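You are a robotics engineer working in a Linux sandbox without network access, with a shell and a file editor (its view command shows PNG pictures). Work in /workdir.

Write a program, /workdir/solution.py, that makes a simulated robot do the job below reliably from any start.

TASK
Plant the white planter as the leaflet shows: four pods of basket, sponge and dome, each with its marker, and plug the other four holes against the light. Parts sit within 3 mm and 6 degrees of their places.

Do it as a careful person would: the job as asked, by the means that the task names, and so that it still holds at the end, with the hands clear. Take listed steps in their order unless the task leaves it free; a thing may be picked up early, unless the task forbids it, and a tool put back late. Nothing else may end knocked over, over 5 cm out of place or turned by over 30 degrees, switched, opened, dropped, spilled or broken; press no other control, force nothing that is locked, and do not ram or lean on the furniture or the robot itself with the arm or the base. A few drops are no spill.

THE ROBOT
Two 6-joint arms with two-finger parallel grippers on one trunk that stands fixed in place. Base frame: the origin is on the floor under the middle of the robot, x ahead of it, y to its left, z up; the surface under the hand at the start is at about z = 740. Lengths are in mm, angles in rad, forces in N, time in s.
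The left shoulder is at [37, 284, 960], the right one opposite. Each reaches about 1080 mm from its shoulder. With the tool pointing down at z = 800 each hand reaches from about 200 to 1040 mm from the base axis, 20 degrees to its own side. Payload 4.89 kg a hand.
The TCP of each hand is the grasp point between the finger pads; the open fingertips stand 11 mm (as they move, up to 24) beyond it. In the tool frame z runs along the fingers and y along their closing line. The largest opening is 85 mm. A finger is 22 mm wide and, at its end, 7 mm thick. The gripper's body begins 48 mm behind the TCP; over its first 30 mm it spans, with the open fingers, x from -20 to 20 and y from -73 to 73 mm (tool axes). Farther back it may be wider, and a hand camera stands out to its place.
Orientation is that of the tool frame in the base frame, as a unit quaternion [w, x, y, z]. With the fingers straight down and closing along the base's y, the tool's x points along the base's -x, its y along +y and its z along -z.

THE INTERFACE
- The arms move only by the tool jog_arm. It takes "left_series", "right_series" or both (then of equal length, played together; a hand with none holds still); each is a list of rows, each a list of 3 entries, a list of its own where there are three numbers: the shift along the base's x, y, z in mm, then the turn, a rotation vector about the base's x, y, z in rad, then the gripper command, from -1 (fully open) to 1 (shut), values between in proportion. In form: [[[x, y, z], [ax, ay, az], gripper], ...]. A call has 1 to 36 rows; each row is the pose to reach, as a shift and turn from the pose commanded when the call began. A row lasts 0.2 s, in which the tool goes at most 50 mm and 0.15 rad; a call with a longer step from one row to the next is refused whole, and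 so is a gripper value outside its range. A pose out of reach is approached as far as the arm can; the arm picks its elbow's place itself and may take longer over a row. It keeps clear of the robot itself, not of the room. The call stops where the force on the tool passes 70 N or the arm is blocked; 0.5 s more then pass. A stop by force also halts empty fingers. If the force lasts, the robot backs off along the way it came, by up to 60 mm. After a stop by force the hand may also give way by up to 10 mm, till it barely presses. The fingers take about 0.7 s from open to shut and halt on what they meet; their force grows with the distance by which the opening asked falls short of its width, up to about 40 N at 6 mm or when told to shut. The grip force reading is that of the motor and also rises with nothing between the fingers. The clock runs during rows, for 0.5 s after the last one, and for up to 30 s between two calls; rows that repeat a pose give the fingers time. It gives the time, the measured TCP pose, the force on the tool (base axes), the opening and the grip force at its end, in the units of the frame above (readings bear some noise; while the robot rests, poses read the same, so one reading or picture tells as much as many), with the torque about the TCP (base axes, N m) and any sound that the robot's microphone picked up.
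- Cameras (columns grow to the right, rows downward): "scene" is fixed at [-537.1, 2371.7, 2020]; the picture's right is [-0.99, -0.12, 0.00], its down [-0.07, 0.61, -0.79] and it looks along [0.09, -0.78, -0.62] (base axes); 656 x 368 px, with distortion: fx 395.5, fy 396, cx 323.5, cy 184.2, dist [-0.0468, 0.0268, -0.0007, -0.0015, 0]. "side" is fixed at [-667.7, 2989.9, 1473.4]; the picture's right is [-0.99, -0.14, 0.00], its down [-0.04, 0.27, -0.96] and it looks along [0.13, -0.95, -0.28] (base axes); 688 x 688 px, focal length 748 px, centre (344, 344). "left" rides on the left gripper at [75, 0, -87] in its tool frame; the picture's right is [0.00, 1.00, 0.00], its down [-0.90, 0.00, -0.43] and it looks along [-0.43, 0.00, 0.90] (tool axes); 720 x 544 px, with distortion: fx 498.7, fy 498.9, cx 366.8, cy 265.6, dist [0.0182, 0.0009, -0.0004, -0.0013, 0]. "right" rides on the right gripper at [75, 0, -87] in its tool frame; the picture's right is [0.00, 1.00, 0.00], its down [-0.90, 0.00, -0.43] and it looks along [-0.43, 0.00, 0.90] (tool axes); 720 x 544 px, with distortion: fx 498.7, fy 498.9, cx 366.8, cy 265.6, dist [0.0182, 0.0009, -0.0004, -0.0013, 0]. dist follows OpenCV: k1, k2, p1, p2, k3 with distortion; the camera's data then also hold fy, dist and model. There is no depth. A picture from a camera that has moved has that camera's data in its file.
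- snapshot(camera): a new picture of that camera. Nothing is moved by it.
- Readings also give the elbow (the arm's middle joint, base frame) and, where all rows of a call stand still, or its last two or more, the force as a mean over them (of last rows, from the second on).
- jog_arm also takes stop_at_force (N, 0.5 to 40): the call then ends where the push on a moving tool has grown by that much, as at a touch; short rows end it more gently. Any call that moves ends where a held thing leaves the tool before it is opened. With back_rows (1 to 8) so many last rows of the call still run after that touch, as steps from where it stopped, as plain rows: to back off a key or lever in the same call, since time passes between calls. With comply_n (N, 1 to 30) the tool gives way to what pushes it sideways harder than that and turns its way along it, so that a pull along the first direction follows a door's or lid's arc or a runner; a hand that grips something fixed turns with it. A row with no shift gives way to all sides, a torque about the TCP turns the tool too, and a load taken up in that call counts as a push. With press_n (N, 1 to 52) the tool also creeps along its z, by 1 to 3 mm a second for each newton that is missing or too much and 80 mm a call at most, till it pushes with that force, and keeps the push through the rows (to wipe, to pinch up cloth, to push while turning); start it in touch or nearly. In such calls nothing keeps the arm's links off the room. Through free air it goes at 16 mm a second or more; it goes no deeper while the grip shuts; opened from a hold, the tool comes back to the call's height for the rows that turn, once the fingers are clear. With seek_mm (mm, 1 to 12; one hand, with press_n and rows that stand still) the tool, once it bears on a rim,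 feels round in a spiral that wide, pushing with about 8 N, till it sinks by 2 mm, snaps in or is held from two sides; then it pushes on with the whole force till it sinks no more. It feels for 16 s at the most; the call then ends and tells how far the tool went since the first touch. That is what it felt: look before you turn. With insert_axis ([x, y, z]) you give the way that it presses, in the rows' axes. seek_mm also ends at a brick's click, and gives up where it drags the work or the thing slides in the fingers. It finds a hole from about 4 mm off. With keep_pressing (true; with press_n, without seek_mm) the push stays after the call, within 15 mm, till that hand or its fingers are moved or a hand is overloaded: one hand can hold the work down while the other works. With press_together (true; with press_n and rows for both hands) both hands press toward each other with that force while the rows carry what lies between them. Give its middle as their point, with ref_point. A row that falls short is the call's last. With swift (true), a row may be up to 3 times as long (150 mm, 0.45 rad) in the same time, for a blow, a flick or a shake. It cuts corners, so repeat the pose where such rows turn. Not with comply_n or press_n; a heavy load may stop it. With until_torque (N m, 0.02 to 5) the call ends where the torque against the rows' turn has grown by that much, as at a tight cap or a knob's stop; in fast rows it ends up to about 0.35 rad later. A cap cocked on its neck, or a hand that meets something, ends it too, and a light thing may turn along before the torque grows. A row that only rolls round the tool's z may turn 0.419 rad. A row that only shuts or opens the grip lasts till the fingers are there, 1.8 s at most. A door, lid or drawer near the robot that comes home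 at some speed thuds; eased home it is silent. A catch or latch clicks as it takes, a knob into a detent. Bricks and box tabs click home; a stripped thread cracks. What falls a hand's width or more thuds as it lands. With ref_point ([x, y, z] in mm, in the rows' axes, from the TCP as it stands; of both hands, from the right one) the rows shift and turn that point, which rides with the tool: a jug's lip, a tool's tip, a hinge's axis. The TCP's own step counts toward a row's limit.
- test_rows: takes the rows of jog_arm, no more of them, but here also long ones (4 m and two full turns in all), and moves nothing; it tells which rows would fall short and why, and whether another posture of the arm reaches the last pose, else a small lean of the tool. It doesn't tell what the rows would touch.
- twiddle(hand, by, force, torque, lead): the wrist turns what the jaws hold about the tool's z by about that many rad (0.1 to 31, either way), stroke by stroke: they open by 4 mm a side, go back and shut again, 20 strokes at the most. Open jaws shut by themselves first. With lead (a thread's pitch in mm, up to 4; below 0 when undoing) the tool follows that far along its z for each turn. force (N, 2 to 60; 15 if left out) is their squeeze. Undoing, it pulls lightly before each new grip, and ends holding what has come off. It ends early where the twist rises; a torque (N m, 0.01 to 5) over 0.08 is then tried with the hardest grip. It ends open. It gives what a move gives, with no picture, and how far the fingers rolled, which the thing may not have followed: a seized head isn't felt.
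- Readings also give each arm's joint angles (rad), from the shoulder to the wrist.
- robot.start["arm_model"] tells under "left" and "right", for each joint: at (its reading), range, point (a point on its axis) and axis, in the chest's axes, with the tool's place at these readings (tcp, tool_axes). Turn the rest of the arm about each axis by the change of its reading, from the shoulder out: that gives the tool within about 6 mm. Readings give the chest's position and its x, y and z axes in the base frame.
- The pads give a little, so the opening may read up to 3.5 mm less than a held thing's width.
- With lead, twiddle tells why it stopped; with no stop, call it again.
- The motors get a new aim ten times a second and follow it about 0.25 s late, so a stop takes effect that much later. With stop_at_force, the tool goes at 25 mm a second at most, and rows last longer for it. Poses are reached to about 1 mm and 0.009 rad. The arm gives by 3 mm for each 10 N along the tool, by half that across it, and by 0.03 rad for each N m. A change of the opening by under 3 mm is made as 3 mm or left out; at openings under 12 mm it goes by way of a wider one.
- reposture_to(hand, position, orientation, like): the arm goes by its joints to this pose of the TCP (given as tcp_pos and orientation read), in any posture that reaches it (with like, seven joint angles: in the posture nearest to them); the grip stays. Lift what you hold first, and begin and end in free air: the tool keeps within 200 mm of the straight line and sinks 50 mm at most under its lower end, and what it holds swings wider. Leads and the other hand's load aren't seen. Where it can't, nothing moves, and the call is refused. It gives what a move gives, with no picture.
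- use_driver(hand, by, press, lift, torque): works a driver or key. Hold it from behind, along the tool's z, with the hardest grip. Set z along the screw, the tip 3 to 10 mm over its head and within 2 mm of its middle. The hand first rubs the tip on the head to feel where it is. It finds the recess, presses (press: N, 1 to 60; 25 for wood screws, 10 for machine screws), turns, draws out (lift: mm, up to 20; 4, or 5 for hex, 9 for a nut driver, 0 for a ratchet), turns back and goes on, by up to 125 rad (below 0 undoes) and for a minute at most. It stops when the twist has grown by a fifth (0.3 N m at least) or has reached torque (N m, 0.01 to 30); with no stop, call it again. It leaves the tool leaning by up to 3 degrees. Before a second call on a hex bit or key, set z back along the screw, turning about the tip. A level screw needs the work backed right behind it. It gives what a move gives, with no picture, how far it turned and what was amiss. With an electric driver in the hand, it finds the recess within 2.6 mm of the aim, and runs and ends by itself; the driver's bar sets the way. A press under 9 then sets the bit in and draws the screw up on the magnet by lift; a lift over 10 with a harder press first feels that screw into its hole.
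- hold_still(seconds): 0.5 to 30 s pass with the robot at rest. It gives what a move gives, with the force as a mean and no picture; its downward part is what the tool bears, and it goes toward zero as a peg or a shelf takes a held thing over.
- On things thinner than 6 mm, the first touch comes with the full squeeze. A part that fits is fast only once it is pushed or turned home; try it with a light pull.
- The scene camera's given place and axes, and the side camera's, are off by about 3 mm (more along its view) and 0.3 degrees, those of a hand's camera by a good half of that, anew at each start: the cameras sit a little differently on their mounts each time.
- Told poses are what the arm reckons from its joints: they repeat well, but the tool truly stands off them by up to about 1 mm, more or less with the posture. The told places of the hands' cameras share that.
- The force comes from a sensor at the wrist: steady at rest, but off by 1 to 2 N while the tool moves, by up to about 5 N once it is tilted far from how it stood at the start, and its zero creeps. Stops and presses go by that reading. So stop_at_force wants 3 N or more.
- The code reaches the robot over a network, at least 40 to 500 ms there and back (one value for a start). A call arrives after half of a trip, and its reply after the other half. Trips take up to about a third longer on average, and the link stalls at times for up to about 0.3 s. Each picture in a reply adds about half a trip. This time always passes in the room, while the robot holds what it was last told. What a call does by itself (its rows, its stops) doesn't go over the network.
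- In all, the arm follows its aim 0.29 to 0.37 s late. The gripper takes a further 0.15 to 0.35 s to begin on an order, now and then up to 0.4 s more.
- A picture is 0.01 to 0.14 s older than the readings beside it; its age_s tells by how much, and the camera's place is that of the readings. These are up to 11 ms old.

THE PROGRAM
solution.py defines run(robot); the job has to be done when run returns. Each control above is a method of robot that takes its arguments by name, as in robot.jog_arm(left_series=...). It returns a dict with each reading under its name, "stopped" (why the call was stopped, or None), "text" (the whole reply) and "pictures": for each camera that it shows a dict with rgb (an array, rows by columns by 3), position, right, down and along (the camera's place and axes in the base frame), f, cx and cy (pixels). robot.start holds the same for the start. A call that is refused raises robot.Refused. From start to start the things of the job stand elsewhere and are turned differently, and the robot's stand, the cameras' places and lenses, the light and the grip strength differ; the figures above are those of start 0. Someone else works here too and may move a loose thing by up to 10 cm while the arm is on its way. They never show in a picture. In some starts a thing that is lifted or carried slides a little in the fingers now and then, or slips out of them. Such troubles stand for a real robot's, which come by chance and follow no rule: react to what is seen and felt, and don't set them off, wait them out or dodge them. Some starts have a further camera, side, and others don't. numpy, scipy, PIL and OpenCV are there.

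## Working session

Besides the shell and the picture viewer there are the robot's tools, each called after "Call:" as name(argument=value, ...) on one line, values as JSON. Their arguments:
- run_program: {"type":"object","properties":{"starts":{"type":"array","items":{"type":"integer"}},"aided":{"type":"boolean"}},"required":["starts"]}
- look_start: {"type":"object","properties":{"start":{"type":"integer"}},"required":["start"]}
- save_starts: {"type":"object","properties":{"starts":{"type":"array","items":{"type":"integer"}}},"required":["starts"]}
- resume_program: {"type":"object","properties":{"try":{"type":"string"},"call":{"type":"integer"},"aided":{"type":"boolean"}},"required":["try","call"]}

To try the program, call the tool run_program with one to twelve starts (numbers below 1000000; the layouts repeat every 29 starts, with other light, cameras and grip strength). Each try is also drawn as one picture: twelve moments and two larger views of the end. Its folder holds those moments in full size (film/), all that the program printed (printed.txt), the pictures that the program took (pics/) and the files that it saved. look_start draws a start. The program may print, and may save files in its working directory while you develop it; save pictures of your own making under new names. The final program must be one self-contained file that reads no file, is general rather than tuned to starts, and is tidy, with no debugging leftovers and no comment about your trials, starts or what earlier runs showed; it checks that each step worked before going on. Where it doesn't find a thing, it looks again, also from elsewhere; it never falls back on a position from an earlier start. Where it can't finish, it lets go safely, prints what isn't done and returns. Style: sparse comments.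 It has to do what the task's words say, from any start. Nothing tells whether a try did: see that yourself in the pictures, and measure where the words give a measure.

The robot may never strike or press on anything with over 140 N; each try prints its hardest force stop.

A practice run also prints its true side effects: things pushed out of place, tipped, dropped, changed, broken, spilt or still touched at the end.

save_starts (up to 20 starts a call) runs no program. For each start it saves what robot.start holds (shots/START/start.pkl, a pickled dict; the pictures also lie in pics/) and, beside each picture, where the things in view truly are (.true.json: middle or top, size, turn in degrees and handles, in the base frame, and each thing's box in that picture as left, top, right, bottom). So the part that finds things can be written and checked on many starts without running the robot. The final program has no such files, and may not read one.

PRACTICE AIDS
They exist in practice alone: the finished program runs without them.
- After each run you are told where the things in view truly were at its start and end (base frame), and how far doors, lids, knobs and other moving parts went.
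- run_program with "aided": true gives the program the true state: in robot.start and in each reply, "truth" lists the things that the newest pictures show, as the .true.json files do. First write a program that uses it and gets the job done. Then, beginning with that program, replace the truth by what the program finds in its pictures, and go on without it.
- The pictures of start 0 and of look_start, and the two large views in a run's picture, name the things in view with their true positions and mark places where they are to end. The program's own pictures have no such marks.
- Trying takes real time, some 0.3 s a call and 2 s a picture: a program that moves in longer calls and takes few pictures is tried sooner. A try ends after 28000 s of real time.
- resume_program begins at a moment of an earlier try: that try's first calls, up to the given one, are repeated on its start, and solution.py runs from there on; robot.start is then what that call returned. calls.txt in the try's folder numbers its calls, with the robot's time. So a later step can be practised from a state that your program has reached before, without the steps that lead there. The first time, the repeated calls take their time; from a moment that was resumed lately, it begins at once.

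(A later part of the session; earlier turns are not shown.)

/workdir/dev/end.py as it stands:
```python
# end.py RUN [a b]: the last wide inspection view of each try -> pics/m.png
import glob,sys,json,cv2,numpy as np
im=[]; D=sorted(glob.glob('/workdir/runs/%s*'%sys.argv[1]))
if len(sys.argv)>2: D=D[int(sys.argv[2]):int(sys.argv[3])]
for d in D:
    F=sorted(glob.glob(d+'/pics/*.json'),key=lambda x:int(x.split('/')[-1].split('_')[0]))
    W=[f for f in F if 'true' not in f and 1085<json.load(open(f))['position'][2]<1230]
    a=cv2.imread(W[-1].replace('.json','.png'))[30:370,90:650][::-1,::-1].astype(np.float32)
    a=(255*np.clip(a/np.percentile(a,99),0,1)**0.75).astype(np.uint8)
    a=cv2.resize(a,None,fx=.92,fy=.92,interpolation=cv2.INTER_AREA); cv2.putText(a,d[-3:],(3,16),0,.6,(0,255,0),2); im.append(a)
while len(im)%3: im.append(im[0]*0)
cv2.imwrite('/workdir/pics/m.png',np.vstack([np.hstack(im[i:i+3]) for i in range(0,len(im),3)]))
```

```bash
cd /workdir; cat src/f_room.py; cat dev/replay.py; cat src/z_dev.py
```

```text
# ---------------------------------------------------------------- the room as the robot knows it

def block_distance(local, block):
    """The signed distance from a block's sides, for points in the frame of its fixture."""
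    return corner_distance(abs(local[..., 0] - block.u) - block.half_u + block.corner,
                           abs(local[..., 1]) - block.half_v + block.corner) - block.corner


class Room:
    """Where the table, the planter, the boards, the leaflet and the parts are."""

    def __init__(self, views, planter):
        self.planter, self.table = planter, find_table(views)
        self.loose, self.set, self.decoys, self.boards = [], set(), [], {}
        behind = (GROUND[..., 0] > planter[0] + 120) & (GROUND[..., 0] < self.table[:, 0].max())
        self.leaflet = find_leaflet(views, [view.outline(self.planter_corners()) for view in views],
                                    behind & (abs(GROUND[..., 1] - planter[1]) < 250))
        for side in (1, -1):
            self.find_board(views, side)

    def find_board(self, views, side):
        blocks = BASKET_BOARD if side > 0 else DOME_BOARD
        pose, contrast = find_board(views, [self.cover(view) for view in views], blocks,
                                    (GROUND[..., 1] - self.planter[1]) * side > 120)
        if contrast > 0.35 or side not in self.boards:
            self.boards[side] = blocks, pose

    def align_marker_rack(self):
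        """The markers that stand in the rack show its place better than its own ends do."""
        blocks, pose = self.boards[-1]
        slots = placed(grid([75], [-108, -36, 36, 108], 0), pose)[:, :2]
        offsets = [min(part.p[:2] - slots, key=norm) for part in self.loose if part.kind.hue and part.tilt < 5]
        offsets = [offset for offset in offsets if norm(offset) < 30]
        if len(offsets) > 1:
            self.boards[-1] = blocks, pose + np.r_[np.median(offsets, axis=0), 0]

    def deck_middle(self):
        return np.array([*self.planter[:2], DECK])

    def refit_planter(self, views, reaches, doubt):
        """Corrects the planter's pose; gives how many of its edges fit."""
        covered = [view.outlines(self.parts() + ([view.arm.carried(*view.tool)] if view.arm.held else []), grow=5)
                   for view in views]
        pose, count = fit_planter(views, self.planter, reaches, covered=covered, doubt=doubt)
        if count >= 20:
            self.planter = pose
        return count

    def on_deck(self, part):
        return bool(self.level(part.p) == DECK and part.p[2] > DECK - 30)

    def seated(self, kind, site):
        """The part as it stands when it is in its place."""
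        p = placed((SLOTS if kind.hue else HOLES)[[site]], self.planter)[0]
        floor = DECK + 2.5 * (kind in (SPONGE, DOME))
        return Part(kind, [p[0], p[1], kind.seat], turn(Z, self.planter[2]), floor - kind.seat)

    def site_of(self, part, sites):
        """The one of the sites in which the part already sits as it should, or None."""
        for site in sites:
            seated = self.seated(part.kind, site)
            askew = angle(part.R[:, 0], seated.R[:, 0]) if part.kind.plate else 0
            if norm(part.p - seated.p) < 2.8 and part.tilt < 5 and min(askew, 180 - askew) < 4:
                return site
        return None

    def in_place(self, views, kind, site):
        """Whether the views show such a part in the site."""
        part = self.seated(kind, site)
        mouth = np.array([*part.p[:2], DECK + 2.5])
        if kind is SPONGE:
            tint, hidden = peat_tint(views, mouth)
            return tint > 0.28 and hidden < 0.1 and self.in_place(views, BASKET, site)
        others = [other for other in self.parts() if norm((other.p - part.p)[:2]) > 5]
        foot = mouth + 23.5 * RING if kind is DOME else mouth + 10 * RING if kind.hue else None
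        share = edge_share(views, part, others, 1.5 if foot is None else 2.4, foot)
        return share > (0.71 if kind is DOME else 0.68)

    def parts(self, but=None):
        in_place = [self.seated(KINDS[name], site) for name, site in sorted(self.set) if name != SPONGE.name]
        return [part for part in self.loose if part is not but] + in_place

    def planter_corners(self):
        return placed(np.vstack([rounded_box(158.5, 76, 32, z, 12)[0] for z in (TABLE, RIM)]), self.planter)

    def leaflet_corners(self):
        ends = [-LEAFLET_HALF_WIDTH, LEAFLET_HALF_WIDTH]
        return placed(np.vstack([leaflet_face(ends, TABLE), leaflet_face(ends, LEAFLET_TOP),
                                 grid(ends, [LEAFLET_HALF_DEPTH], TABLE)]), self.leaflet)

    def cover(self, view):
        """The pixels that show the planter, the leaflet or what lies beyond the table."""
        return (view.outline(self.planter_corners(), grow=3) | view.outline(self.leaflet_corners(), grow=6)
                | ~view.outline(self.table))

    def discs(self, view, centres, radius):
        return np.any([view.outline(placed(centre + radius * RING, self.planter)) for centre in centres], axis=0)

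    def bare_deck(self, view, others):
        """The pixels that should show nothing but the plain grey of the deck."""
        deck = view.outline(placed(rounded_box(152, 69.5, 28, DECK, 12)[0], self.planter))
        return deck & ~(view.hidden | view.outlines(others, grow=4) | self.discs(view, HOLES, HOLE_RADIUS + 1.5)
                        | self.discs(view, SLOTS, RING_RADIUS + 1.5))

    def evidence(self, view, kind, others=(), high=False):
        """How much each pixel speaks for such a part, NaN where that can't be told; high: above the deck."""
        image, hidden, taken = against_wood(view, kind), self.cover(view), view.outlines(others, grow=2)
        if not high or kind in ROUND:
            return view.seen(image, hidden | taken)
        bare = self.bare_deck(view, others)
        image = np.where(hidden, against_deck(view, kind, bare), image)
        if kind.hue:
            return view.seen(image, self.discs(view, SLOTS, RING_RADIUS + 1.5) | taken & (image < 0.5))
        return view.seen(image, hidden & ~bare | taken)

    def blocks(self):
        return [([PLANTER], self.planter)] + list(self.boards.values())

    def level(self, points, margin=0.0):
        """The height of what lies under these points, the fixtures grown by the margin."""
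        level = np.full(np.shape(points)[:-1], TABLE)
        for blocks, pose in self.blocks():
            local = within(points, pose)
            for block in blocks:
                level = np.where(block_distance(local, block) < margin, np.maximum(level, block.top), level)
        return level

    def leeway(self, kind, middles):
        """How far a part with this middle may dip below the deck, into its holes."""
        apart = np.linalg.norm(middles[..., None, :2] - placed(HOLES, self.planter)[:, :2], axis=-1).min(axis=-1)
        return np.where(apart < 14, 47 if kind is BASKET else 11, 9 * (apart < 30))

    def unsupported(self, part):
        """By how much the part would hover over, or be sunk into, what it stands on."""
        points = part.points()
        sunk = (self.level(points, -4) - points[:, 2]).max() - self.leeway(part.kind, part.p)
        return max(sunk, (points[:, 2] - self.level(points, 4)).min(), 0)

    def edge_distance(self, point):
        return min((point - self.table.min(axis=0))[:2].min(), (self.table.max(axis=0) - point)[:2].min())

    def leaflet_distance(self, points):
        u, v, z = np.moveaxis(within(points, self.leaflet), -1, 0)
        face = ((z - TABLE) * LEAFLET_SLOPE - LEAFLET_HALF_DEPTH - v) / np.hypot(1, LEAFLET_SLOPE)
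        return corner_distance(abs(u) - LEAFLET_HALF_WIDTH, np.maximum(face, z - LEAFLET_TOP)) - 8

    def planter_distance(self, points):
        side, z = block_distance(within(points, self.planter), PLANTER), points[..., 2]
        return np.minimum(corner_distance(side, z - DECK), corner_distance(abs(side + 2) - 2, z - RIM))

    def distance(self, points, parts):
        """How far the points are from everything that the arm must not touch."""
        x, y, z = np.moveaxis(points, -1, 0)
        gaps = [z - TABLE, y - self.table[:, 1].min() - 10, corner_distance(np.hypot(x, y) - 130, z - 1100),
                self.leaflet_distance(points), self.planter_distance(points)]
        for blocks, pose in self.boards.values():
            local = within(points, pose)
            gaps += [corner_distance(block_distance(local, block) - 1.5, z - block.top) for block in blocks]
        return np.minimum(np.min(gaps, axis=0), parts_distance(points, parts, 110))

    def standing(self, kind, spot):
        """The ways in which a part could stand upright at the spot: on a surface or sunk in a rack."""
        for level in {float(self.level(spot, margin)) for margin in (-6, 6)}:
            in_rack = BOARD < level < DECK
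            if kind.hue and level > BOARD:
                yield from (Part(kind, [*spot[:2], level + 15], turn(Z, yaw), -15) for yaw in (-90, -45, 0, 45))
            elif not kind.hue:
                yield Part(kind, [*spot[:2], level + kind.half], np.eye(3))
                if in_rack and kind in (BASKET, SPONGE):
                    yield Part(kind, [*spot[:2], BOARD + kind.half], np.eye(3), level - BOARD - kind.half)
        for site in range(len(HOLES) * (kind is not SPONGE)):
            if norm((self.seated(kind, site).p - spot)[:2]) < 10:
                yield self.seated(kind, site)

    def lying(self, kind, spot):
        """The ways in which a marker could lie across the spot, its flag flat or on edge."""
        model, levels = Part(kind, spot, np.eye(3)), {float(self.level(spot, margin)) for margin in (-6, 6)}
        for level, azimuth, along in itertools.product(levels, range(0, 360, 12), (-30, -10, 10, 30)):
            for tilt, height, side in ((94, 4.8, heading(azimuth + 90)), (80, 10, Z)):
                axis = leaning(azimuth, tilt)
                yield model.moved(np.r_[(spot - along * axis)[:2], level + height], pointing(axis, side))

    def fit_part(self, views, images, kind, spot, tries=6):
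        """The resting pose near the spot that fits the pictures best; upright unless they speak against it."""
        guesses = list(poses_to_try(kind, spot))
        coarse = [Patch(view, image, guesses[0], 64) for view, image in zip(views, images)]
        guesses.sort(key=lambda guess: unexplained(coarse, guess))
        distinct = []
        for guess in guesses:
            if len(distinct) < tries and all(angle(guess.axis, other.axis) > 40 for other in distinct):
                distinct.append(guess)
        flat = sorted(self.lying(kind, spot), key=lambda guess: unexplained(coarse, guess))[:4] if kind.hue else []

        def cost(part, patches):
            area = sum(patch.draw(part).sum() * patch.mm ** 2 for patch in patches)
            doubt = 0.025 + 0.015 * max(self.unsupported(part) - 2, 0) if part.tilt > 0.01 else 0
            doubt += 0.06 * (0.01 < part.tilt < 12) - 0.06 * (abs(part.tilt - 94) < 0.01)
            return unexplained(patches, part) + doubt * area

        def improved(part, patches, blurs, resting):
            slides = np.eye(6)[[0, 1, 5] if kind.hue else [0, 1]] * [1, 1, 1, 1, 1, 0.15 if part.tilt < 45 else 0.03]
            return fit_outline(patches, part, slides if resting else free_moves(part), blurs)

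        fits = []
        for resting, group in ((True, list(self.standing(kind, spot)) + flat), (False, distinct + flat[:1])):
            group = [improved(guess, coarse, (3, 3, 2, 2, 1.5, 1.5), resting) for guess in group]
            fits += [(fit, resting) for fit in sorted(group, key=lambda fit: cost(fit, coarse))[:2]]
        centre = min((fit for fit, _ in fits), key=lambda fit: cost(fit, coarse))
        fine = [Patch(view, image, centre, 128) for view, image in zip(views, images)]
        part = min((improved(fit, fine, (1.2, 0.8, 0.8), resting) for fit, resting in fits),
                   key=lambda fit: cost(fit, fine))
        part.misfit = misfit(fine, part)
        hovering = (part.points()[:, 2] - self.level(part.points())).min()
        if abs(hovering) < 2 and part.cut == -99:
            part.p[2] -= hovering
        if kind.hue and part.R[1, 0] > 0:
            part.R = part.R @ turn(Z, 180)
        return fin_direction(views, part) if kind is PLUG else part

    def rim_guesses(self, rims, spots, pivot, axes, count):
        """The best guesses, unlike each other, of a part whose axis is at these spots at the pivot's height."""
        radii, heights = np.vstack(rims.kind.profile).T
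        low, high, found = self.level(spots, -18), self.level(spots, 18 + abs(pivot)), []
        for some in np.array_split(axes, min(len(axes), len(axes) * len(spots) // 10000 + 1)):
            upward = some[:, 2:]
            lowest = spots[:, 2] + ((heights - pivot) * upward - radii * np.sqrt(1 - upward ** 2)).min(axis=1)[:, None]
            leeway = self.leeway(rims.kind, spots - pivot * some[:, None])
            axis, spot = np.nonzero((lowest > low - 3 - leeway) & (lowest < high + 6))
            if len(spot):
                guesses = np.column_stack([spots[spot] + (rims.height - pivot) * some[axis], 20 * some[axis]])
                found.append(np.column_stack([rims.score(guesses, 2.2), guesses]))
        found = np.vstack([np.zeros((0, 7)), *found])
        guesses = found[np.argsort(-found[:, 0])[:20000], 1:]
        for _ in range(count):
            if len(guesses):
                yield guesses[0]
                guesses = guesses[np.linalg.norm(guesses - guesses[0], axis=1) > 8]

    def fit_rims(self, rims, guesses, patches=(), others=()):
        """The part whose rims fit best, and whose outline fits the patches or, without any, the views' edges."""
        def cost(fit):
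            part, score = fit
            if patches:
                part.misfit = misfit(patches, part)
            else:
                part.misfit = 1.2 - (score + edge_share(rims.views, part, others, 0.5)) * 0.6
            return 2 * part.misfit - score + 0.03 * max(self.unsupported(part) - 1.5, 0)
        return min((rims.refined(guess) for guess in guesses), key=cost)[0]

    def fit_closely(self, views, images, part):
        """The pose of a part that the views show from near by.

        The outline of a dome or a plug is nearly round and leaves its axis in doubt; its rims settle that."""
        kind, others, rims_alone = part.kind, self.parts(but=part), part.kind in ROUND and self.on_deck(part)
        if not rims_alone:
            part = self.fit_part(views, images, kind, part.p)
            if kind not in (DOME, PLUG):
                return part
        rims = Rims(views, kind)
        patches = [] if rims_alone else [Patch(view, image, part, 128) for view, image in zip(views, images)]
        pivot = rims.height * rims_alone
        shells = [np.zeros(3), 2 * sphere(8), 4 * sphere(20)] + [7 * sphere(50), 10 * sphere(90)] * rims_alone
        spots = part.p + pivot * part.axis + np.vstack(shells)
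        guesses = [rims.guess(part), *self.rim_guesses(rims, spots, pivot, sphere(900), 20)]
        best = self.fit_rims(rims, guesses, patches, others)
        if patches and part.tilt < 0.01 and best.tilt < 4.5 and norm(best.p - part.p) < 3:
            return part
        if best.tilt < 4.5 and abs(best.p[2] - kind.seat) < 2:
            return best.moved(np.r_[rims.guess(best)[:2], kind.seat], pointing(Z, best.R[:, 0]))
        return best

    def follow(self, view, part):
        """The part as a last look before the grasp shows it."""
        patch = [Patch(view, self.evidence(view, part.kind, self.parts(but=part)), part, 128)]
        seen = fit_outline(patch, part, np.eye(6)[:2], (2, 1.2, 0.8, 0.8), stiffness=1.0)
        doubt = misfit(patch, seen)
        if doubt > (0.92 if part.kind.hue else 0.7) or norm(seen.p - part.p) > 5:
            raise Setback(f"the {part.kind.name} is no longer where it was")
        return seen if doubt < 0.25 else part

    def find_by_rims(self, views, kind, around):
        """Against the deck and its holes, only its rims give a round part away."""
        others = self.parts()
        rims = Rims(views, kind, [self.bare_deck(view, others) for view in views])
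        levels = np.arange(1.5, 50 if kind is BASKET else 30, 3.75)
        spots = placed(np.vstack([grid(np.arange(-148, 149, 4), np.arange(-68, 69, 4), DECK + z) for z in levels]),
                       self.planter)
        spots = rims.busiest(spots[np.linalg.norm((spots - around)[:, :2], axis=1) < 130], 3500)
        guesses = list(self.rim_guesses(rims, spots, rims.height, np.vstack([Z, sphere(140)[1:-1], -Z]), 24))
        if guesses:
            part = self.fit_rims(rims, guesses, others=others)
            if part.misfit < 0.58 and not self.refuted(part):
                self.loose.append(part)

    def refuted(self, part):
        """Whether close looks have twice shown that what seemed such a part here is none."""
        return sum(decoy.kind is part.kind and norm(decoy.p - part.p) < 25 for decoy in self.decoys) > 1

    def lacking(self, kind):
        return self.left_of(kind) - len(self.loose_of(kind))

    def missing(self):
        return [kind for kind in KINDS.values() if self.lacking(kind) > 0]

    def find_parts(self, views, kinds, high=False, side=0):
        """Adds the loose parts of these kinds that their colours give away.

        They are sought on the deck if high, else on the table, or only on that side of the planter."""
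        floor = DECK if high else TABLE
        for family in (*zip(MARKERS), *[ROUND] * (not high), [SPONGE]):
            look = DOME if family is ROUND else family[0]
            if not any(kind in kinds for kind in family):
                continue
            images = [self.evidence(view, look, self.parts(), high) for view in views]
            if look.hue:
                spots = spots_of(views, [thickened(image, 9) for image in images], floor + np.r_[3, 20:90:15], 5)
            else:
                spots = spots_of(views, images, floor + np.r_[6:60:10], 7)
            for spot in [spot for spot in spots if (spot[1] - self.planter[1]) * side >= 0][:6 * len(family)]:
                known = self.loose_of(look) if look.hue else self.parts()
                if parts_distance(spot, known, 60) < 6 or high and self.level(spot) < DECK:
                    continue
                likely = family if len(family) == 1 else kinds_by_brightness(views, images, spot)
                part = self.fit_part(views, images, next(kind for kind in likely if kind in kinds), spot, tries=4)
                if (part.misfit < (0.6 if part.kind is likely[0] else 0.26) and parts_distance(part.p, known, 60) > 4
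                        and (part.cut > -99 or self.unsupported(part) < 9) and not self.refuted(part)):
                    self.loose.append(part)
        for kind in kinds:
            for surplus in sorted(self.loose_of(kind), key=lambda part: part.misfit)[self.left_of(kind):]:
                self.loose.remove(surplus)

    def loose_of(self, kind):
        return [part for part in self.loose if part.kind is kind]

    def left_of(self, kind):
        """How many parts of this kind are not yet in place."""
        return (1 if kind.hue else 4) - sum(name == kind.name for name, _ in self.set)
import sys,glob,pickle,json,numpy as np,cv2
sys.path.insert(0,'/workdir/dev')
import lib
from lib import *
class Run:
    def __init__(s,name):
        s.dir=glob.glob('/workdir/runs/%s*'%name)[0]; s.L=pickle.load(open(s.dir+'/log.pkl','rb'))
        F=sorted([x for x in glob.glob(s.dir+'/pics/*.png') if not x.split('/')[-1].startswith('000')],key=lambda x:int(x.split('/')[-1].split('_')[0]))
        s.N=dict(zip([i for i,l in enumerate(s.L) if l[0]=='snapshot'],F))
    def reply(s,i):
        o=dict(s.L[i][2])
        if i in s.N:
            cam=s.L[i][1]['camera']; o['pictures']={cam:dict(o['pictures'][cam],rgb=cv2.imread(s.N[i])[:,:,::-1].copy())}
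        return o
    def truth(s,i):
        while not s.L[i][2].get('truth'): i-=1
        return s.L[i][2]['truth']
    def state(s,i):
        "job state saved by the dev hooks at or before call i"
        S=pickle.load(open(s.dir+'/states.pkl','rb')); return S[max(k for k in S if k<=i)]
class Done(BaseException): pass
class Replay:
    Refused=RuntimeError
    def __init__(s,run,until=10**9): s.run=run; s.start=run.L[0][2]; s.i=0; s.until=until
    def next(s,n,k):
        s.i+=1
        if s.i>s.until or s.i>=len(s.run.L) or s.run.L[s.i][0]!=n: raise Done
        return s.run.reply(s.i)
    def jog_arm(s,**k): return s.next('jog_arm',k)
    def snapshot(s,**k): return s.next('snapshot',k)
def job_at(run,until):
    r=Replay(run,until); j=Job(r)
    try: j.plant()
    except Done: pass
    return j,r.i
def view_at(run,j,i):
    k=i
    cam=run.L[i][1]['camera']; arm=getattr(j,cam)
    while run.L[k][0]=='snapshot': k-=1
    arm.read(run.L[k][2]); r=Replay(run); r.i=i-1; arm.robot=r
    return arm.look()
def part_of(t): return t and Part(KINDS[t[0]],t[1],t[2],t[3])
def case(run,i):
    "job, arm and view as they were at snapshot i, built with the present code"
    if not hasattr(run,'S'): run.S=pickle.load(open(run.dir+'/states.pkl','rb'))
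    s=run.S[i]; j=Job(Replay(run)); r=j.room=Room.__new__(Room)
    r.planter,r.table,r.leaflet,r.set=s['planter'],s['table'],s['leaflet'],set(s['set']); j.colours=s['colours']; r.decoys=[]
    r.boards={k:(BASKET_BOARD if k>0 else DOME_BOARD,p) for k,p in s['boards'].items()}; r.loose=[part_of(t) for t in s['loose']]
    for a in(j.left,j.right):
        a.mount_error,a.wood,h,a.asked=s['arms'][a.name]; a.held=part_of(h)
    v=view_at(run,j,i); v.arm.p,v.arm.R=v.tool
    return j,v.arm,v
def snaps(run,inside):
    if not hasattr(run,'S'): run.S=pickle.load(open(run.dir+'/states.pkl','rb'))
    return [i for i,s in run.S.items() if s and inside in s['stack']]
def true_of(run,i,q):
    T=run.L[i][2].get('truth') or []; T=T['things'] if isinstance(T,dict) else T
    c=[t for t in T if q.kind.name.split()[0] in t['name'] and 'board' not in t['name'] and norm(q.p-t['centre'])<45]
    return min(c,key=lambda t:norm(q.p-t['centre'])) if c else None
def group(run,i,fn):
    "job and the views of the run of snapshots inside fn that ends at or before call i"
    S=[k for k in snaps(run,fn) if k<=i]; ks=[S[-1]]
    for k in S[-2::-1]:
        if ks[0]-k<=3 and len(ks)<(4 if fn=='examine' else 3): ks.insert(0,k)
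        else: break
    j,arm,_=case(run,ks[0]); j.arm=arm
    return j,[view_at(run,j,k) for k in ks],ks
# ======== DEV HOOKS (not in the final program)
import pickle as _pk, time as _tm, traceback as _tb, sys as _sys
_LOG=[]; _T0=_tm.time(); _STATE={'n':0,'truth':None,'t':0,'job':None}; _STATES={}; _OUT=[]
def _plain(q): return q and (q.kind.name,q.p.copy(),q.R.copy(),q.cut)
def _state():
    j=_STATE['job']; r=j and j.room
    if not r: return None
    fr=_sys._getframe(2); names=[]
    while fr: names.append(fr.f_code.co_name); fr=fr.f_back
    return dict(planter=r.planter.copy(),table=r.table,leaflet=r.leaflet,boards={k:v[1].copy() for k,v in r.boards.items()},set=set(r.set),loose=[_plain(q) for q in r.loose],colours=dict(j.colours),stack=names,
        arms={a.name:(a.mount_error.copy(),a.wood,_plain(a.held),a.asked) for a in(j.left,j.right)})
class _Rec:
    def __init__(s,r): s.r=r; s.start=r.start; s.Refused=r.Refused; _LOG.append(('start',None,s.slim(r.start)))
    def slim(s,o):
        o=dict(o); o['pictures']={k:{a:b for a,b in v.items() if a!='rgb'} for k,v in (o.get('pictures') or {}).items()}; return o
    def __getattr__(s,n):
        f=getattr(s.r,n)
        def g(**k):
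            o=f(**k); _STATE['n']+=1; _STATE['t']=o.get('time',_STATE['t']); _LOG.append((n,k,s.slim(o)))
            if n=='snapshot': _STATES[_STATE['n']]=_state()
            if o.get('truth'): _STATE['truth']=o['truth']
            if o.get('stopped'): _p('   stopped:',o['stopped'][:70])
            if 'heard' in o['text']: _p('   heard:',o['text'].partition('heard:')[2].partition('\n')[0])
            return o
        return g
def _p(*a): _OUT.append('[%d %.0f] '%(_STATE['n'],_STATE['t'])+' '.join(map(str,a)))
_print=print
def print(*a): _p('>>',*a); (str(a[0]).startswith('Trying') and len(_OUT) and sum('>> Trying' in l for l in _OUT)>8) or _print(_STATE['n'],*[str(x)[:110] for x in a])
def _d(q): return '%s %s t%.0f az%.0f m%.2f%s'%(q.kind.name[:6],q.p.round(1).tolist(),q.tilt,np.degrees(np.arctan2(q.axis[1],q.axis[0])),q.misfit,' sunk' if q.cut>-99 else '')
def _true(q):
    T=_STATE['truth']
    if not T: return None
    T=T['things'] if isinstance(T,dict) else T
    c=[t for t in T if q.kind.name.split()[0] in t['name'] and 'board' not in t['name'] and norm(q.p-t['centre'])<45]
    return min(c,key=lambda t:norm(q.p-t['centre'])) if c else None
def _tr(q):
    t=_true(q); return ' | true d%s t%d y%d'%((q.p-t['centre']).round(1).tolist(),t['tilt'],t['yaw']) if t else ''
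def _wrap(o,n,after):
    f=getattr(o,n,None) if not isinstance(o,dict) else o.get(n)
    if f is None: return
    def g(*a,**k):
        t=_tm.time(); r=f(*a,**k)
        try: after(r,_tm.time()-t,*a,**k)
        except Exception: _p(_tb.format_exc())
        return r
    if isinstance(o,dict): o[n]=g
    else: setattr(o,n,g)
_G=globals()
_wrap(Arm,'read',lambda r,t,a,reply:setattr(a,'force',np.array(reply[a.name+'_force'],float)))
_wrap(_G,'edge_share',lambda r,t,*a,**k:_STATE.update(share=round(float(r),2)))
_wrap(_G,'peat_tint',lambda r,t,*a,**k:_STATE.update(tint=np.round(r,2)))
_wrap(Job,'__init__',lambda r,t,j,*a:_STATE.update(job=j))
_wrap(Job,'examine',lambda r,t,*a,**k:_p('examine',_d(r),_tr(r)))
def _loose(j): return ' '.join('%s(%d,%d t%d m%.2f)'%(q.kind.name[:4],q.p[0],q.p[1],q.tilt,q.misfit) for q in j.room.loose[::-1])
_wrap(Job,'scan',lambda r,t,j,*a:_p('scan',j.arm.name,j.room.boards[j.arm.sign][1].round(),_loose(j)))
_wrap(Job,'look_around',lambda r,t,j,spot,*a,**k:_p('look_around',j.arm.name,np.round(spot),'%.0fs'%t,_loose(j)))
_wrap(Job,'calibrate',lambda r,t,j:_p('calibrate',j.room.planter.round(1),j.arm.mount_error[:3].round(1),j.colours.values()))
_wrap(_G,'plan_grasp',lambda r,t,room,arm,part,*a:_p('plan',r and 'c%.1f w%s open%d tool tilt %.0f lean %.0f twist %.0f site %s'%(r.cost,r.grip.width,r.opening,angle(r.R[:,2],-Z),angle(r.R[:,2],-part.axis),arm.posture(r.p,r.R).twist,r.site),'%.1fs'%t))
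_wrap(Job,'take',lambda r,t,j,part,plan:_p('took ask%.1f w%.1f f%.1f'%(j.arm.asked,j.arm.opening,j.arm.squeeze),j.arm.held.p.round(1)))
def _inh(arm,view):
    q=arm.carried(*view.tool); t=_true(q)
    return '| true-prior(tool) %s t%d/%.0f'%(((t['centre']-q.p)@view.tool[1]).round(1).tolist(),t['tilt'],q.tilt) if t else ''
_wrap(Job,'measure_held',lambda r,t,j,view,*a:_p('held',(r.p-j.arm.held.p).round(1),'rot%.1f'%(angle(r.axis,j.arm.held.axis)),_inh(j.arm,view)))
_wrap(_G,'fit_planter',lambda r,t,views,pose,*a,**k:k.get('doubt') and _p('deck',(r[0]-pose).round(2),r[1]))
_wrap(Room,'in_place',lambda r,t,room,views,kind,site:_p('in_place',kind.name,site,r,_STATE.get('tint' if kind is SPONGE else 'share'),_tr(room.seated(kind,site))))
_wrap(Room,'fit_rims',lambda r,t,room,rims,g,patches=(),others=():patches or _p('  rims',_d(r),'%.0fs'%t,_tr(r)))
_wrap(Job,'search',lambda r,t,j,kind,start,reach:_p('searched',kind.name,np.round(start),reach,'lacking',j.room.lacking(kind)))
class _Abort(BaseException): pass
_LIMIT={'calls':1700,'streak':7}
def _watch():
    tail=[l for l in _OUT if '>> Trying' in l or '] release' in l and 'sunk' not in l and _seat(l)][-_LIMIT['streak']:]
    if _STATE['n']>_LIMIT['calls'] or len(tail)==_LIMIT['streak'] and all('>> Trying' in l for l in tail): raise _Abort
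def _seat(l): return float(l.split(']')[1].split(',')[-1])>800
_wrap(Job,'look_around',lambda *a,**k:_watch())
_wrap(_G,'plan_grasp',lambda *a,**k:_watch())
_f=Job.let_go
def _lg(j,opening):
    arm=j.arm
    if arm.held is not None: _p('release',_d(arm.carried(arm.at,arm.axes)),'F',arm.force.round(1).tolist(),'w%.1f'%arm.opening)
    _f(j,opening)
Job.let_go=_lg
_run=run
def run(robot):
    try: _run(_Rec(robot))
    except _Abort: _print('ABORT')
    except Exception: _print(_tb.format_exc()[-700:]); _p(_tb.format_exc())
    finally:
        _p('end real %.0fs cpu %.0fs'%(_tm.time()-_T0,_tm.process_time()))
        if type(robot).__name__!='Replay':
            _pk.dump(_LOG,open('log.pkl','wb')); _pk.dump(_STATES,open('states.pkl','wb')); open('dev.txt','w').write('\n'.join(_OUT)+'\n')
```

```bash
cd /workdir; python dev/end.py 043
```

```text
(no output)
```

View /workdir/pics/m.png

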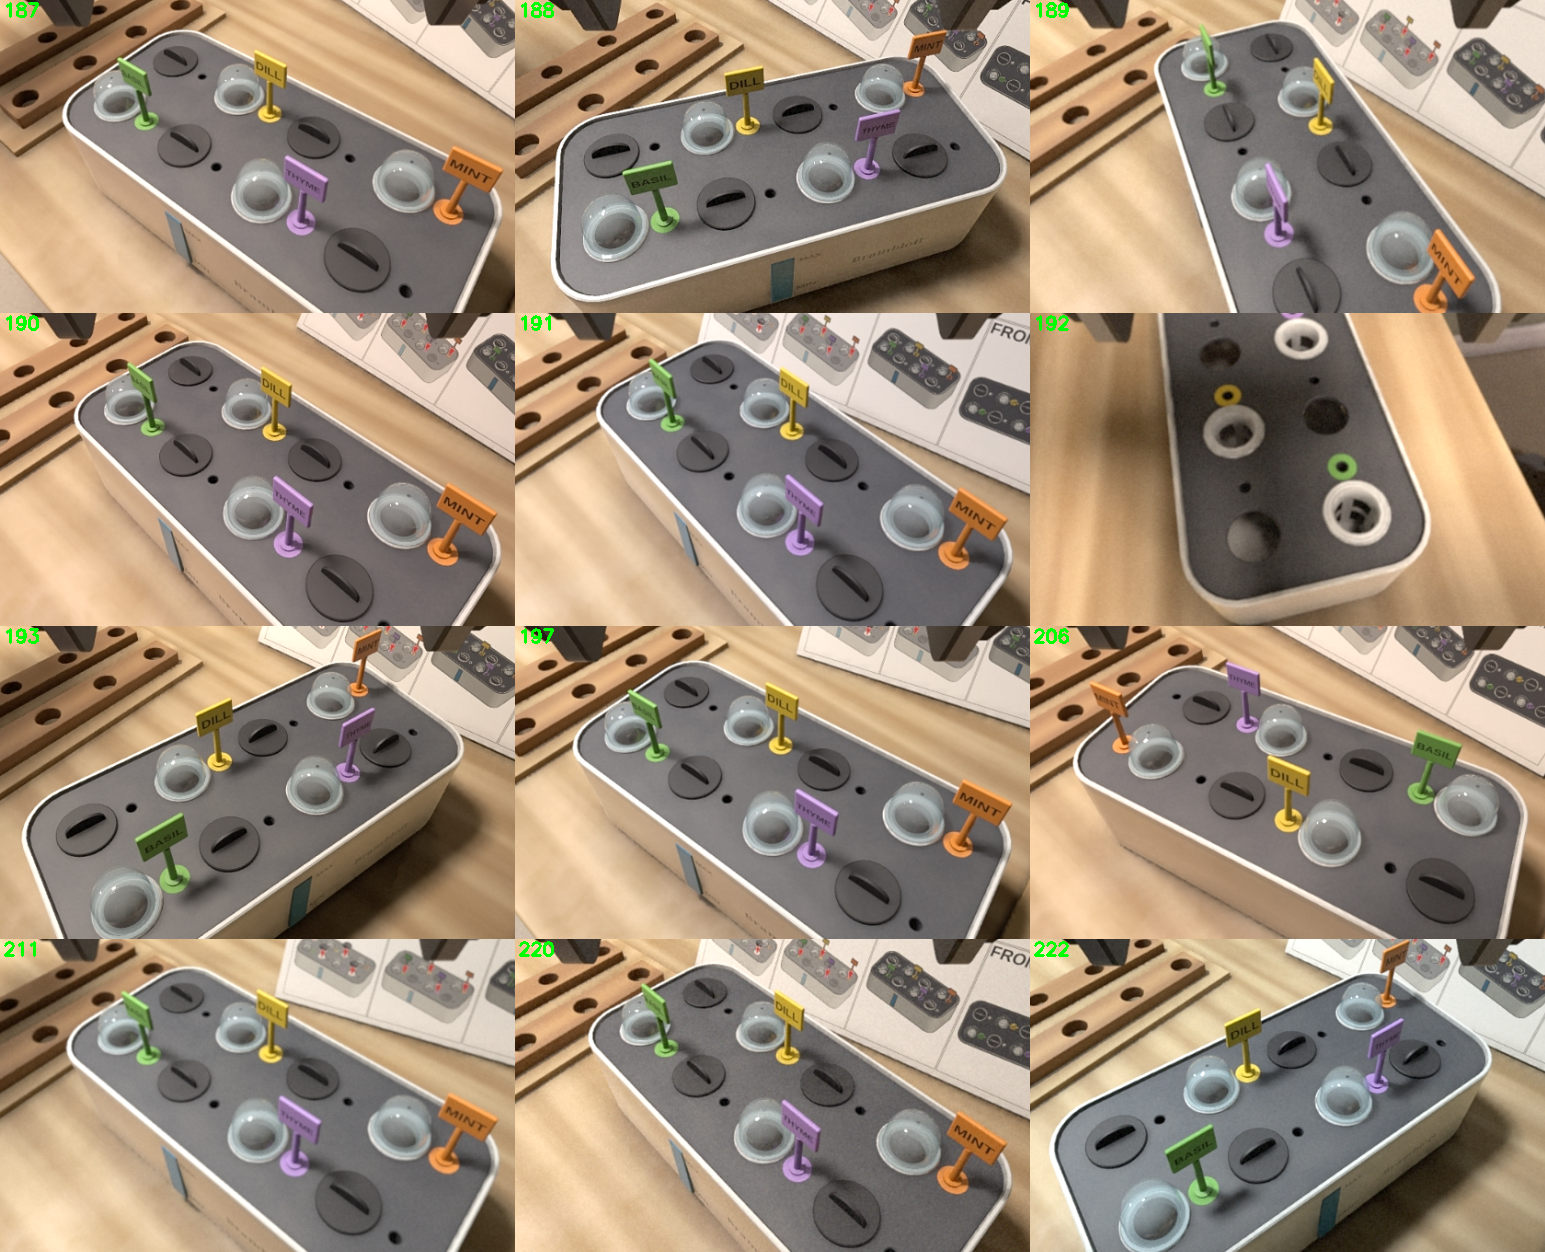

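```bash
cd /workdir; sed -n 1,30p src/d_fixtures.py; cat dev/e_chaos.py; cat dev/ed.py; cat dev/x.sh; grep -h -c "slipped" runs/04[0-3]*/dev.txt | tr '\n' ' '; echo; grep -h "slipped" runs/04[0-3]*/dev.txt | sed 's/.*again: //' | sort | uniq -c
```

```text
# ---------------------------------------------------------------- planter, boards, leaflet

DECK, RIM, BOARD = TABLE + 92, TABLE + 95, TABLE + 9
HOLES = np.array([[u, v, DECK] for u in (-119, -47, 25, 97) for v in (-32, 32)], float)
SLOTS = HOLES + 31 * X
HOLE_RADIUS, SLOT_RADIUS, RING_RADIUS = 16.0, 3.75, 9.5
TABLE_LENGTH, CELL = 1204.0, 4.0
GROUND = np.stack(np.meshgrid(np.arange(120, 1240, CELL), np.arange(-820, 820, CELL), indexing="ij"), axis=-1)


def placed(points, pose):
    """Points of a thing that stands at (x, y, yaw); for several poses, a set of points each."""
    x, y, yaw = np.moveaxis(np.asarray(pose, float), -1, 0)[..., None]
    c, s = np.cos(np.radians(yaw)), np.sin(np.radians(yaw))
    u, v, z = np.transpose(points)
    return np.stack([x + c * u - s * v, y + s * u + c * v, z + 0 * x], axis=-1)


def within(points, pose):
    """The points in the frame of a thing that stands at (x, y, yaw)."""
    return (points - [pose[0], pose[1], 0]) @ turn(Z, pose[2])


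def rounded_box(half_u, half_v, corner, z, spacing):
    """Points around a box with round corners, and their outward normals."""
    points, normals = [], []
    for quarter in range(4):
        a, b = (half_u, half_v)[quarter % 2], (half_v, half_u)[quarter % 2]
        side = np.linspace(corner - b, b - corner, max(2, int(2 * (b - corner) / spacing)))
        bend = np.array([heading(t) for t in np.linspace(0, 90, int(1.6 * corner / spacing) + 2)[1:-1]])
_CH={'mode':None,'seen':{},'rng':None}
def _arm_drop(r,t,j,part,plan):
    if _CH['rng'] is None: _CH['rng']=np.random.default_rng(int(abs(j.room.planter[0]*1000))%99991)
    f=family(part.kind); n=_CH['seen'].get(f,0); g=_CH['rng']; _CH['mode']=None
    if n<_MAXN.get(f,0) and g.random()<_P and not j.room.on_deck(part):
        _CH['mode']='deck' if g.random()<_DECK else 'table'; _CH['fam']=f
_wrap(Job,'take',_arm_drop)
_ga=_Rec.__getattr__
def _ga2(s,n):
    g=_ga(s,n)
    if n!='jog_arm': return g
    def h(**k):
        j=_STATE['job']; arm=j and j.arm
        if not(_CH['mode'] and arm.held is not None and len(k)==1): return g(**k)
        key=list(k)[0]; rows=k[key]; rng=_CH['rng']
        P=np.array([arm.carried(arm.p+r[0],Rotation.from_rotvec(r[1]).as_matrix()@arm.R).p for r in rows])
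        over=j.room.level(P,-5)==DECK
        ok=np.flatnonzero(over if _CH['mode']=='deck' else ~over)
        if len(rows)<4 or not len(ok) or (_CH['mode']=='table' and rng.random()<.4): return g(**k)
        i=max(int(rng.choice(ok[:max(len(ok)*2//3,1)]))-1,0); _CH['mode']=None; _CH['seen'][_CH['fam']]=_CH['seen'].get(_CH['fam'],0)+1
        wide=float(np.clip(1-(arm.opening+14)/42.5,-1,1)); last=min(i+2,len(rows)-1)
        new=[list(r) for r in rows[:last+1]]+[list(rows[last])]*3
        new=[[r[0],r[1],wide if m>=i else r[2]] for m,r in enumerate(new)][:36]
        _p('CHAOS drop',arm.held.kind.name,P[last].round())
        g(**{key:new}); o=g(**{key:[[[0,0,0],[0,0,0],rows[0][2]]]*2}); o=dict(o); o['stopped']='the held thing left the tool'; return o
    return h
_Rec.__getattr__=_ga2
_P=.65; _DECK=.9; _MAXN=dict(basket=2,sponge=1,dome=3,plug=2,marker=3)
_se=Job.search
Job.search=lambda j,kind,start,reach:None if kind is SPONGE and reach>999 and _CH['seen'].get('sponge') else _se(j,kind,start,reach)
def sub(f,a,b):
    f='/workdir/src/'+f; s=open(f).read(); assert s.count(a)==1,(f,a,s.count(a)); open(f,'w').write(s.replace(a,b))
def between(f,a,b,new):
    "replaces from the start of a up to the start of b"
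    f='/workdir/src/'+f; s=open(f).read(); assert s.count(a)==1,(f,a,s.count(a)); i=s.index(a); j=s.index(b,i+1) if b else len(s); open(f,'w').write(s[:i]+new+s[j:])
#!/bin/bash
# x.sh exp.py : solution.py = src (with dev hooks) + experiment
cd /workdir; ./build.sh >/dev/null; echo >> solution.py; cat $1 >> solution.py; python -m py_compile solution.py
0 0 0 2 3 0 2 1 0 0 3 0 3 1 0 0 0 2 0 0 0 0 0 0 0 0 1 2 0 0 0 2 0 0 1 0 2 2 0 0 5 0 0 0 
      1 the basil marker slipped out of the fingers
      1 the basket slipped out of the fingers
      1 the dill marker slipped out of the fingers
      2 the mint marker slipped out of the fingers
     14 the plug slipped out of the fingers
      6 the sponge slipped out of the fingers
      7 the thyme marker slipped out of the fingers
```

```bash
cd /workdir; for d in runs/04[0-3]*; do [ -f $d/dev.txt ] && awk -v d=${d##*/} '/slipped/{f=1;s=$1" "$7} f&&/\] examine/{print d,s,$4,$5,$6,$7,$8,$9,$10;f=0}' $d/dev.txt; done | cut -c1-110; python dev/sum.py 043_start192 | tail -25 | cut -c1-170
```

```text
040_start153 [634 plug plug [619.5, -328.9, 759.0] t0 az0 m0.07
040_start153 [653 plug plug [619.1, -329.3, 759.0] t0 az0 m0.10
040_start154 [358 plug plug [594.4, -366.5, 759.0] t0 az0 m0.10
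040_start154 [438 basil basil [452.4, -240.4, 751.6] t103 az75 m0.09
040_start154 [578 thyme thyme [630.5, -320.3, 753.6] t94 az71 m0.08
040_start161 [472 thyme thyme [621.6, -281.2, 753.6] t94 az152 m0.10
040_start161 [492 thyme thyme [625.5, -283.2, 753.6] t94 az152 m0.10
040_start162 [456 plug plug [853.0, -286.9, 759.0] t0 az0 m0.13
041_start165 [354 plug plug [419.9, -377.5, 759.4] t5 az72 m0.18
041_start165 [413 plug plug [519.3, -305.4, 759.0] t0 az0 m0.18
041_start165 [436 plug plug [606.8, -362.1, 759.0] t0 az0 m0.11
041_start167 [363 plug plug [685.1, -290.5, 759.0] t0 az0 m0.10
041_start167 [467 thyme thyme [658.4, -299.3, 753.6] t94 az133 m0.08
041_start167 [486 thyme thyme [657.1, -305.0, 753.6] t94 az129 m0.09
041_start168 [128 basket basket [551.1, 515.5, 764.1] t180 az-140 m0.11
041_start172 [447 thyme thyme [738.3, -245.4, 744.8] t94 az89 m0.08
041_start172 [508 thyme thyme [631.1, -277.5, 748.5] t99 az81 m0.10
042_start180 [134 sponge sponge [666.9, 326.2, 768.0] t0 az0 m0.22
042_start181 [361 plug plug [573.7, -382.5, 759.0] t0 az0 m0.08
042_start181 [414 plug plug [511.0, -372.3, 759.0] t0 az0 m0.11
042_start186 [353 plug plug [486.7, -256.5, 759.0] t0 az0 m0.14
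042_start186 [373 plug plug [594.7, -316.6, 759.0] t0 az0 m0.07
043_start189 [218 sponge sponge [639.8, 383.6, 750.6] t82 az57 m0.12
043_start191 [471 plug plug [822.3, -330.1, 759.0] t0 az0 m0.09
043_start191 [578 mint mint m [765.0, -230.2, 753.6] t94 az-131
043_start192 [159 sponge sponge [583.7, 358.2, 768.0] t0 az0 m0.10
043_start192 [200 sponge sponge [655.4, 386.2, 749.9] t84 az89 m0.14
043_start206 [156 sponge sponge [743.8, 325.3, 768.0] t0 az0 m0.21
043_start206 [199 sponge sponge [581.5, 285.2, 768.0] t0 az0 m0.17
043_start206 [489 plug plug [745.1, -317.1, 759.0] t0 az0 m0.10
043_start206 [618 dill dill m [698.8, -304.4, 753.6] t94 az21
043_start206 [703 mint mint m [726.0, -286.3, 753.6] t94 az151
[282 767] examine sponge [682.8, 283.6, 763.0] t88 az171 m0.19 
[282 767] plan None 33.7s
[282 767] >> Trying again: there is no way to take the sponge
[288 799] searched sponge [684. 283. 759.] 230 lacking 0
[294 813] examine sponge [682.4, 283.4, 763.3] t88 az171 m0.20 
[294 813] plan None 20.3s
[294 813] >> Trying again: there is no way to take the sponge
[300 844] searched sponge [684. 283. 759.] 230 lacking 0
[306 858] examine sponge [683.0, 283.5, 762.6] t86 az170 m0.20 
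[306 858] plan None 24.3s
[306 858] >> Trying again: there is no way to take the sponge
[312 888] searched sponge [684. 283. 759.] 230 lacking 0
[318 902] examine sponge [682.9, 283.4, 762.8] t87 az171 m0.19 
[318 902] plan None 19.4s
[318 902] >> Trying again: there is no way to take the sponge
[324 932] searched sponge [684. 283. 759.] 230 lacking 0
[330 946] examine sponge [683.0, 283.4, 762.5] t87 az171 m0.19 
[330 946] plan None 21.9s
[330 946] >> Trying again: there is no way to take the sponge
[336 977] searched sponge [684. 283. 759.] 230 lacking 0
[342 992] examine sponge [682.8, 283.5, 762.8] t87 az171 m0.18 
[342 992] plan None 16.8s
[342 992] >> Trying again: there is no way to take the sponge
[348 1020] searched sponge [684. 283. 759.] 230 lacking 0
[354 1034] end real 902s cpu 233s
```

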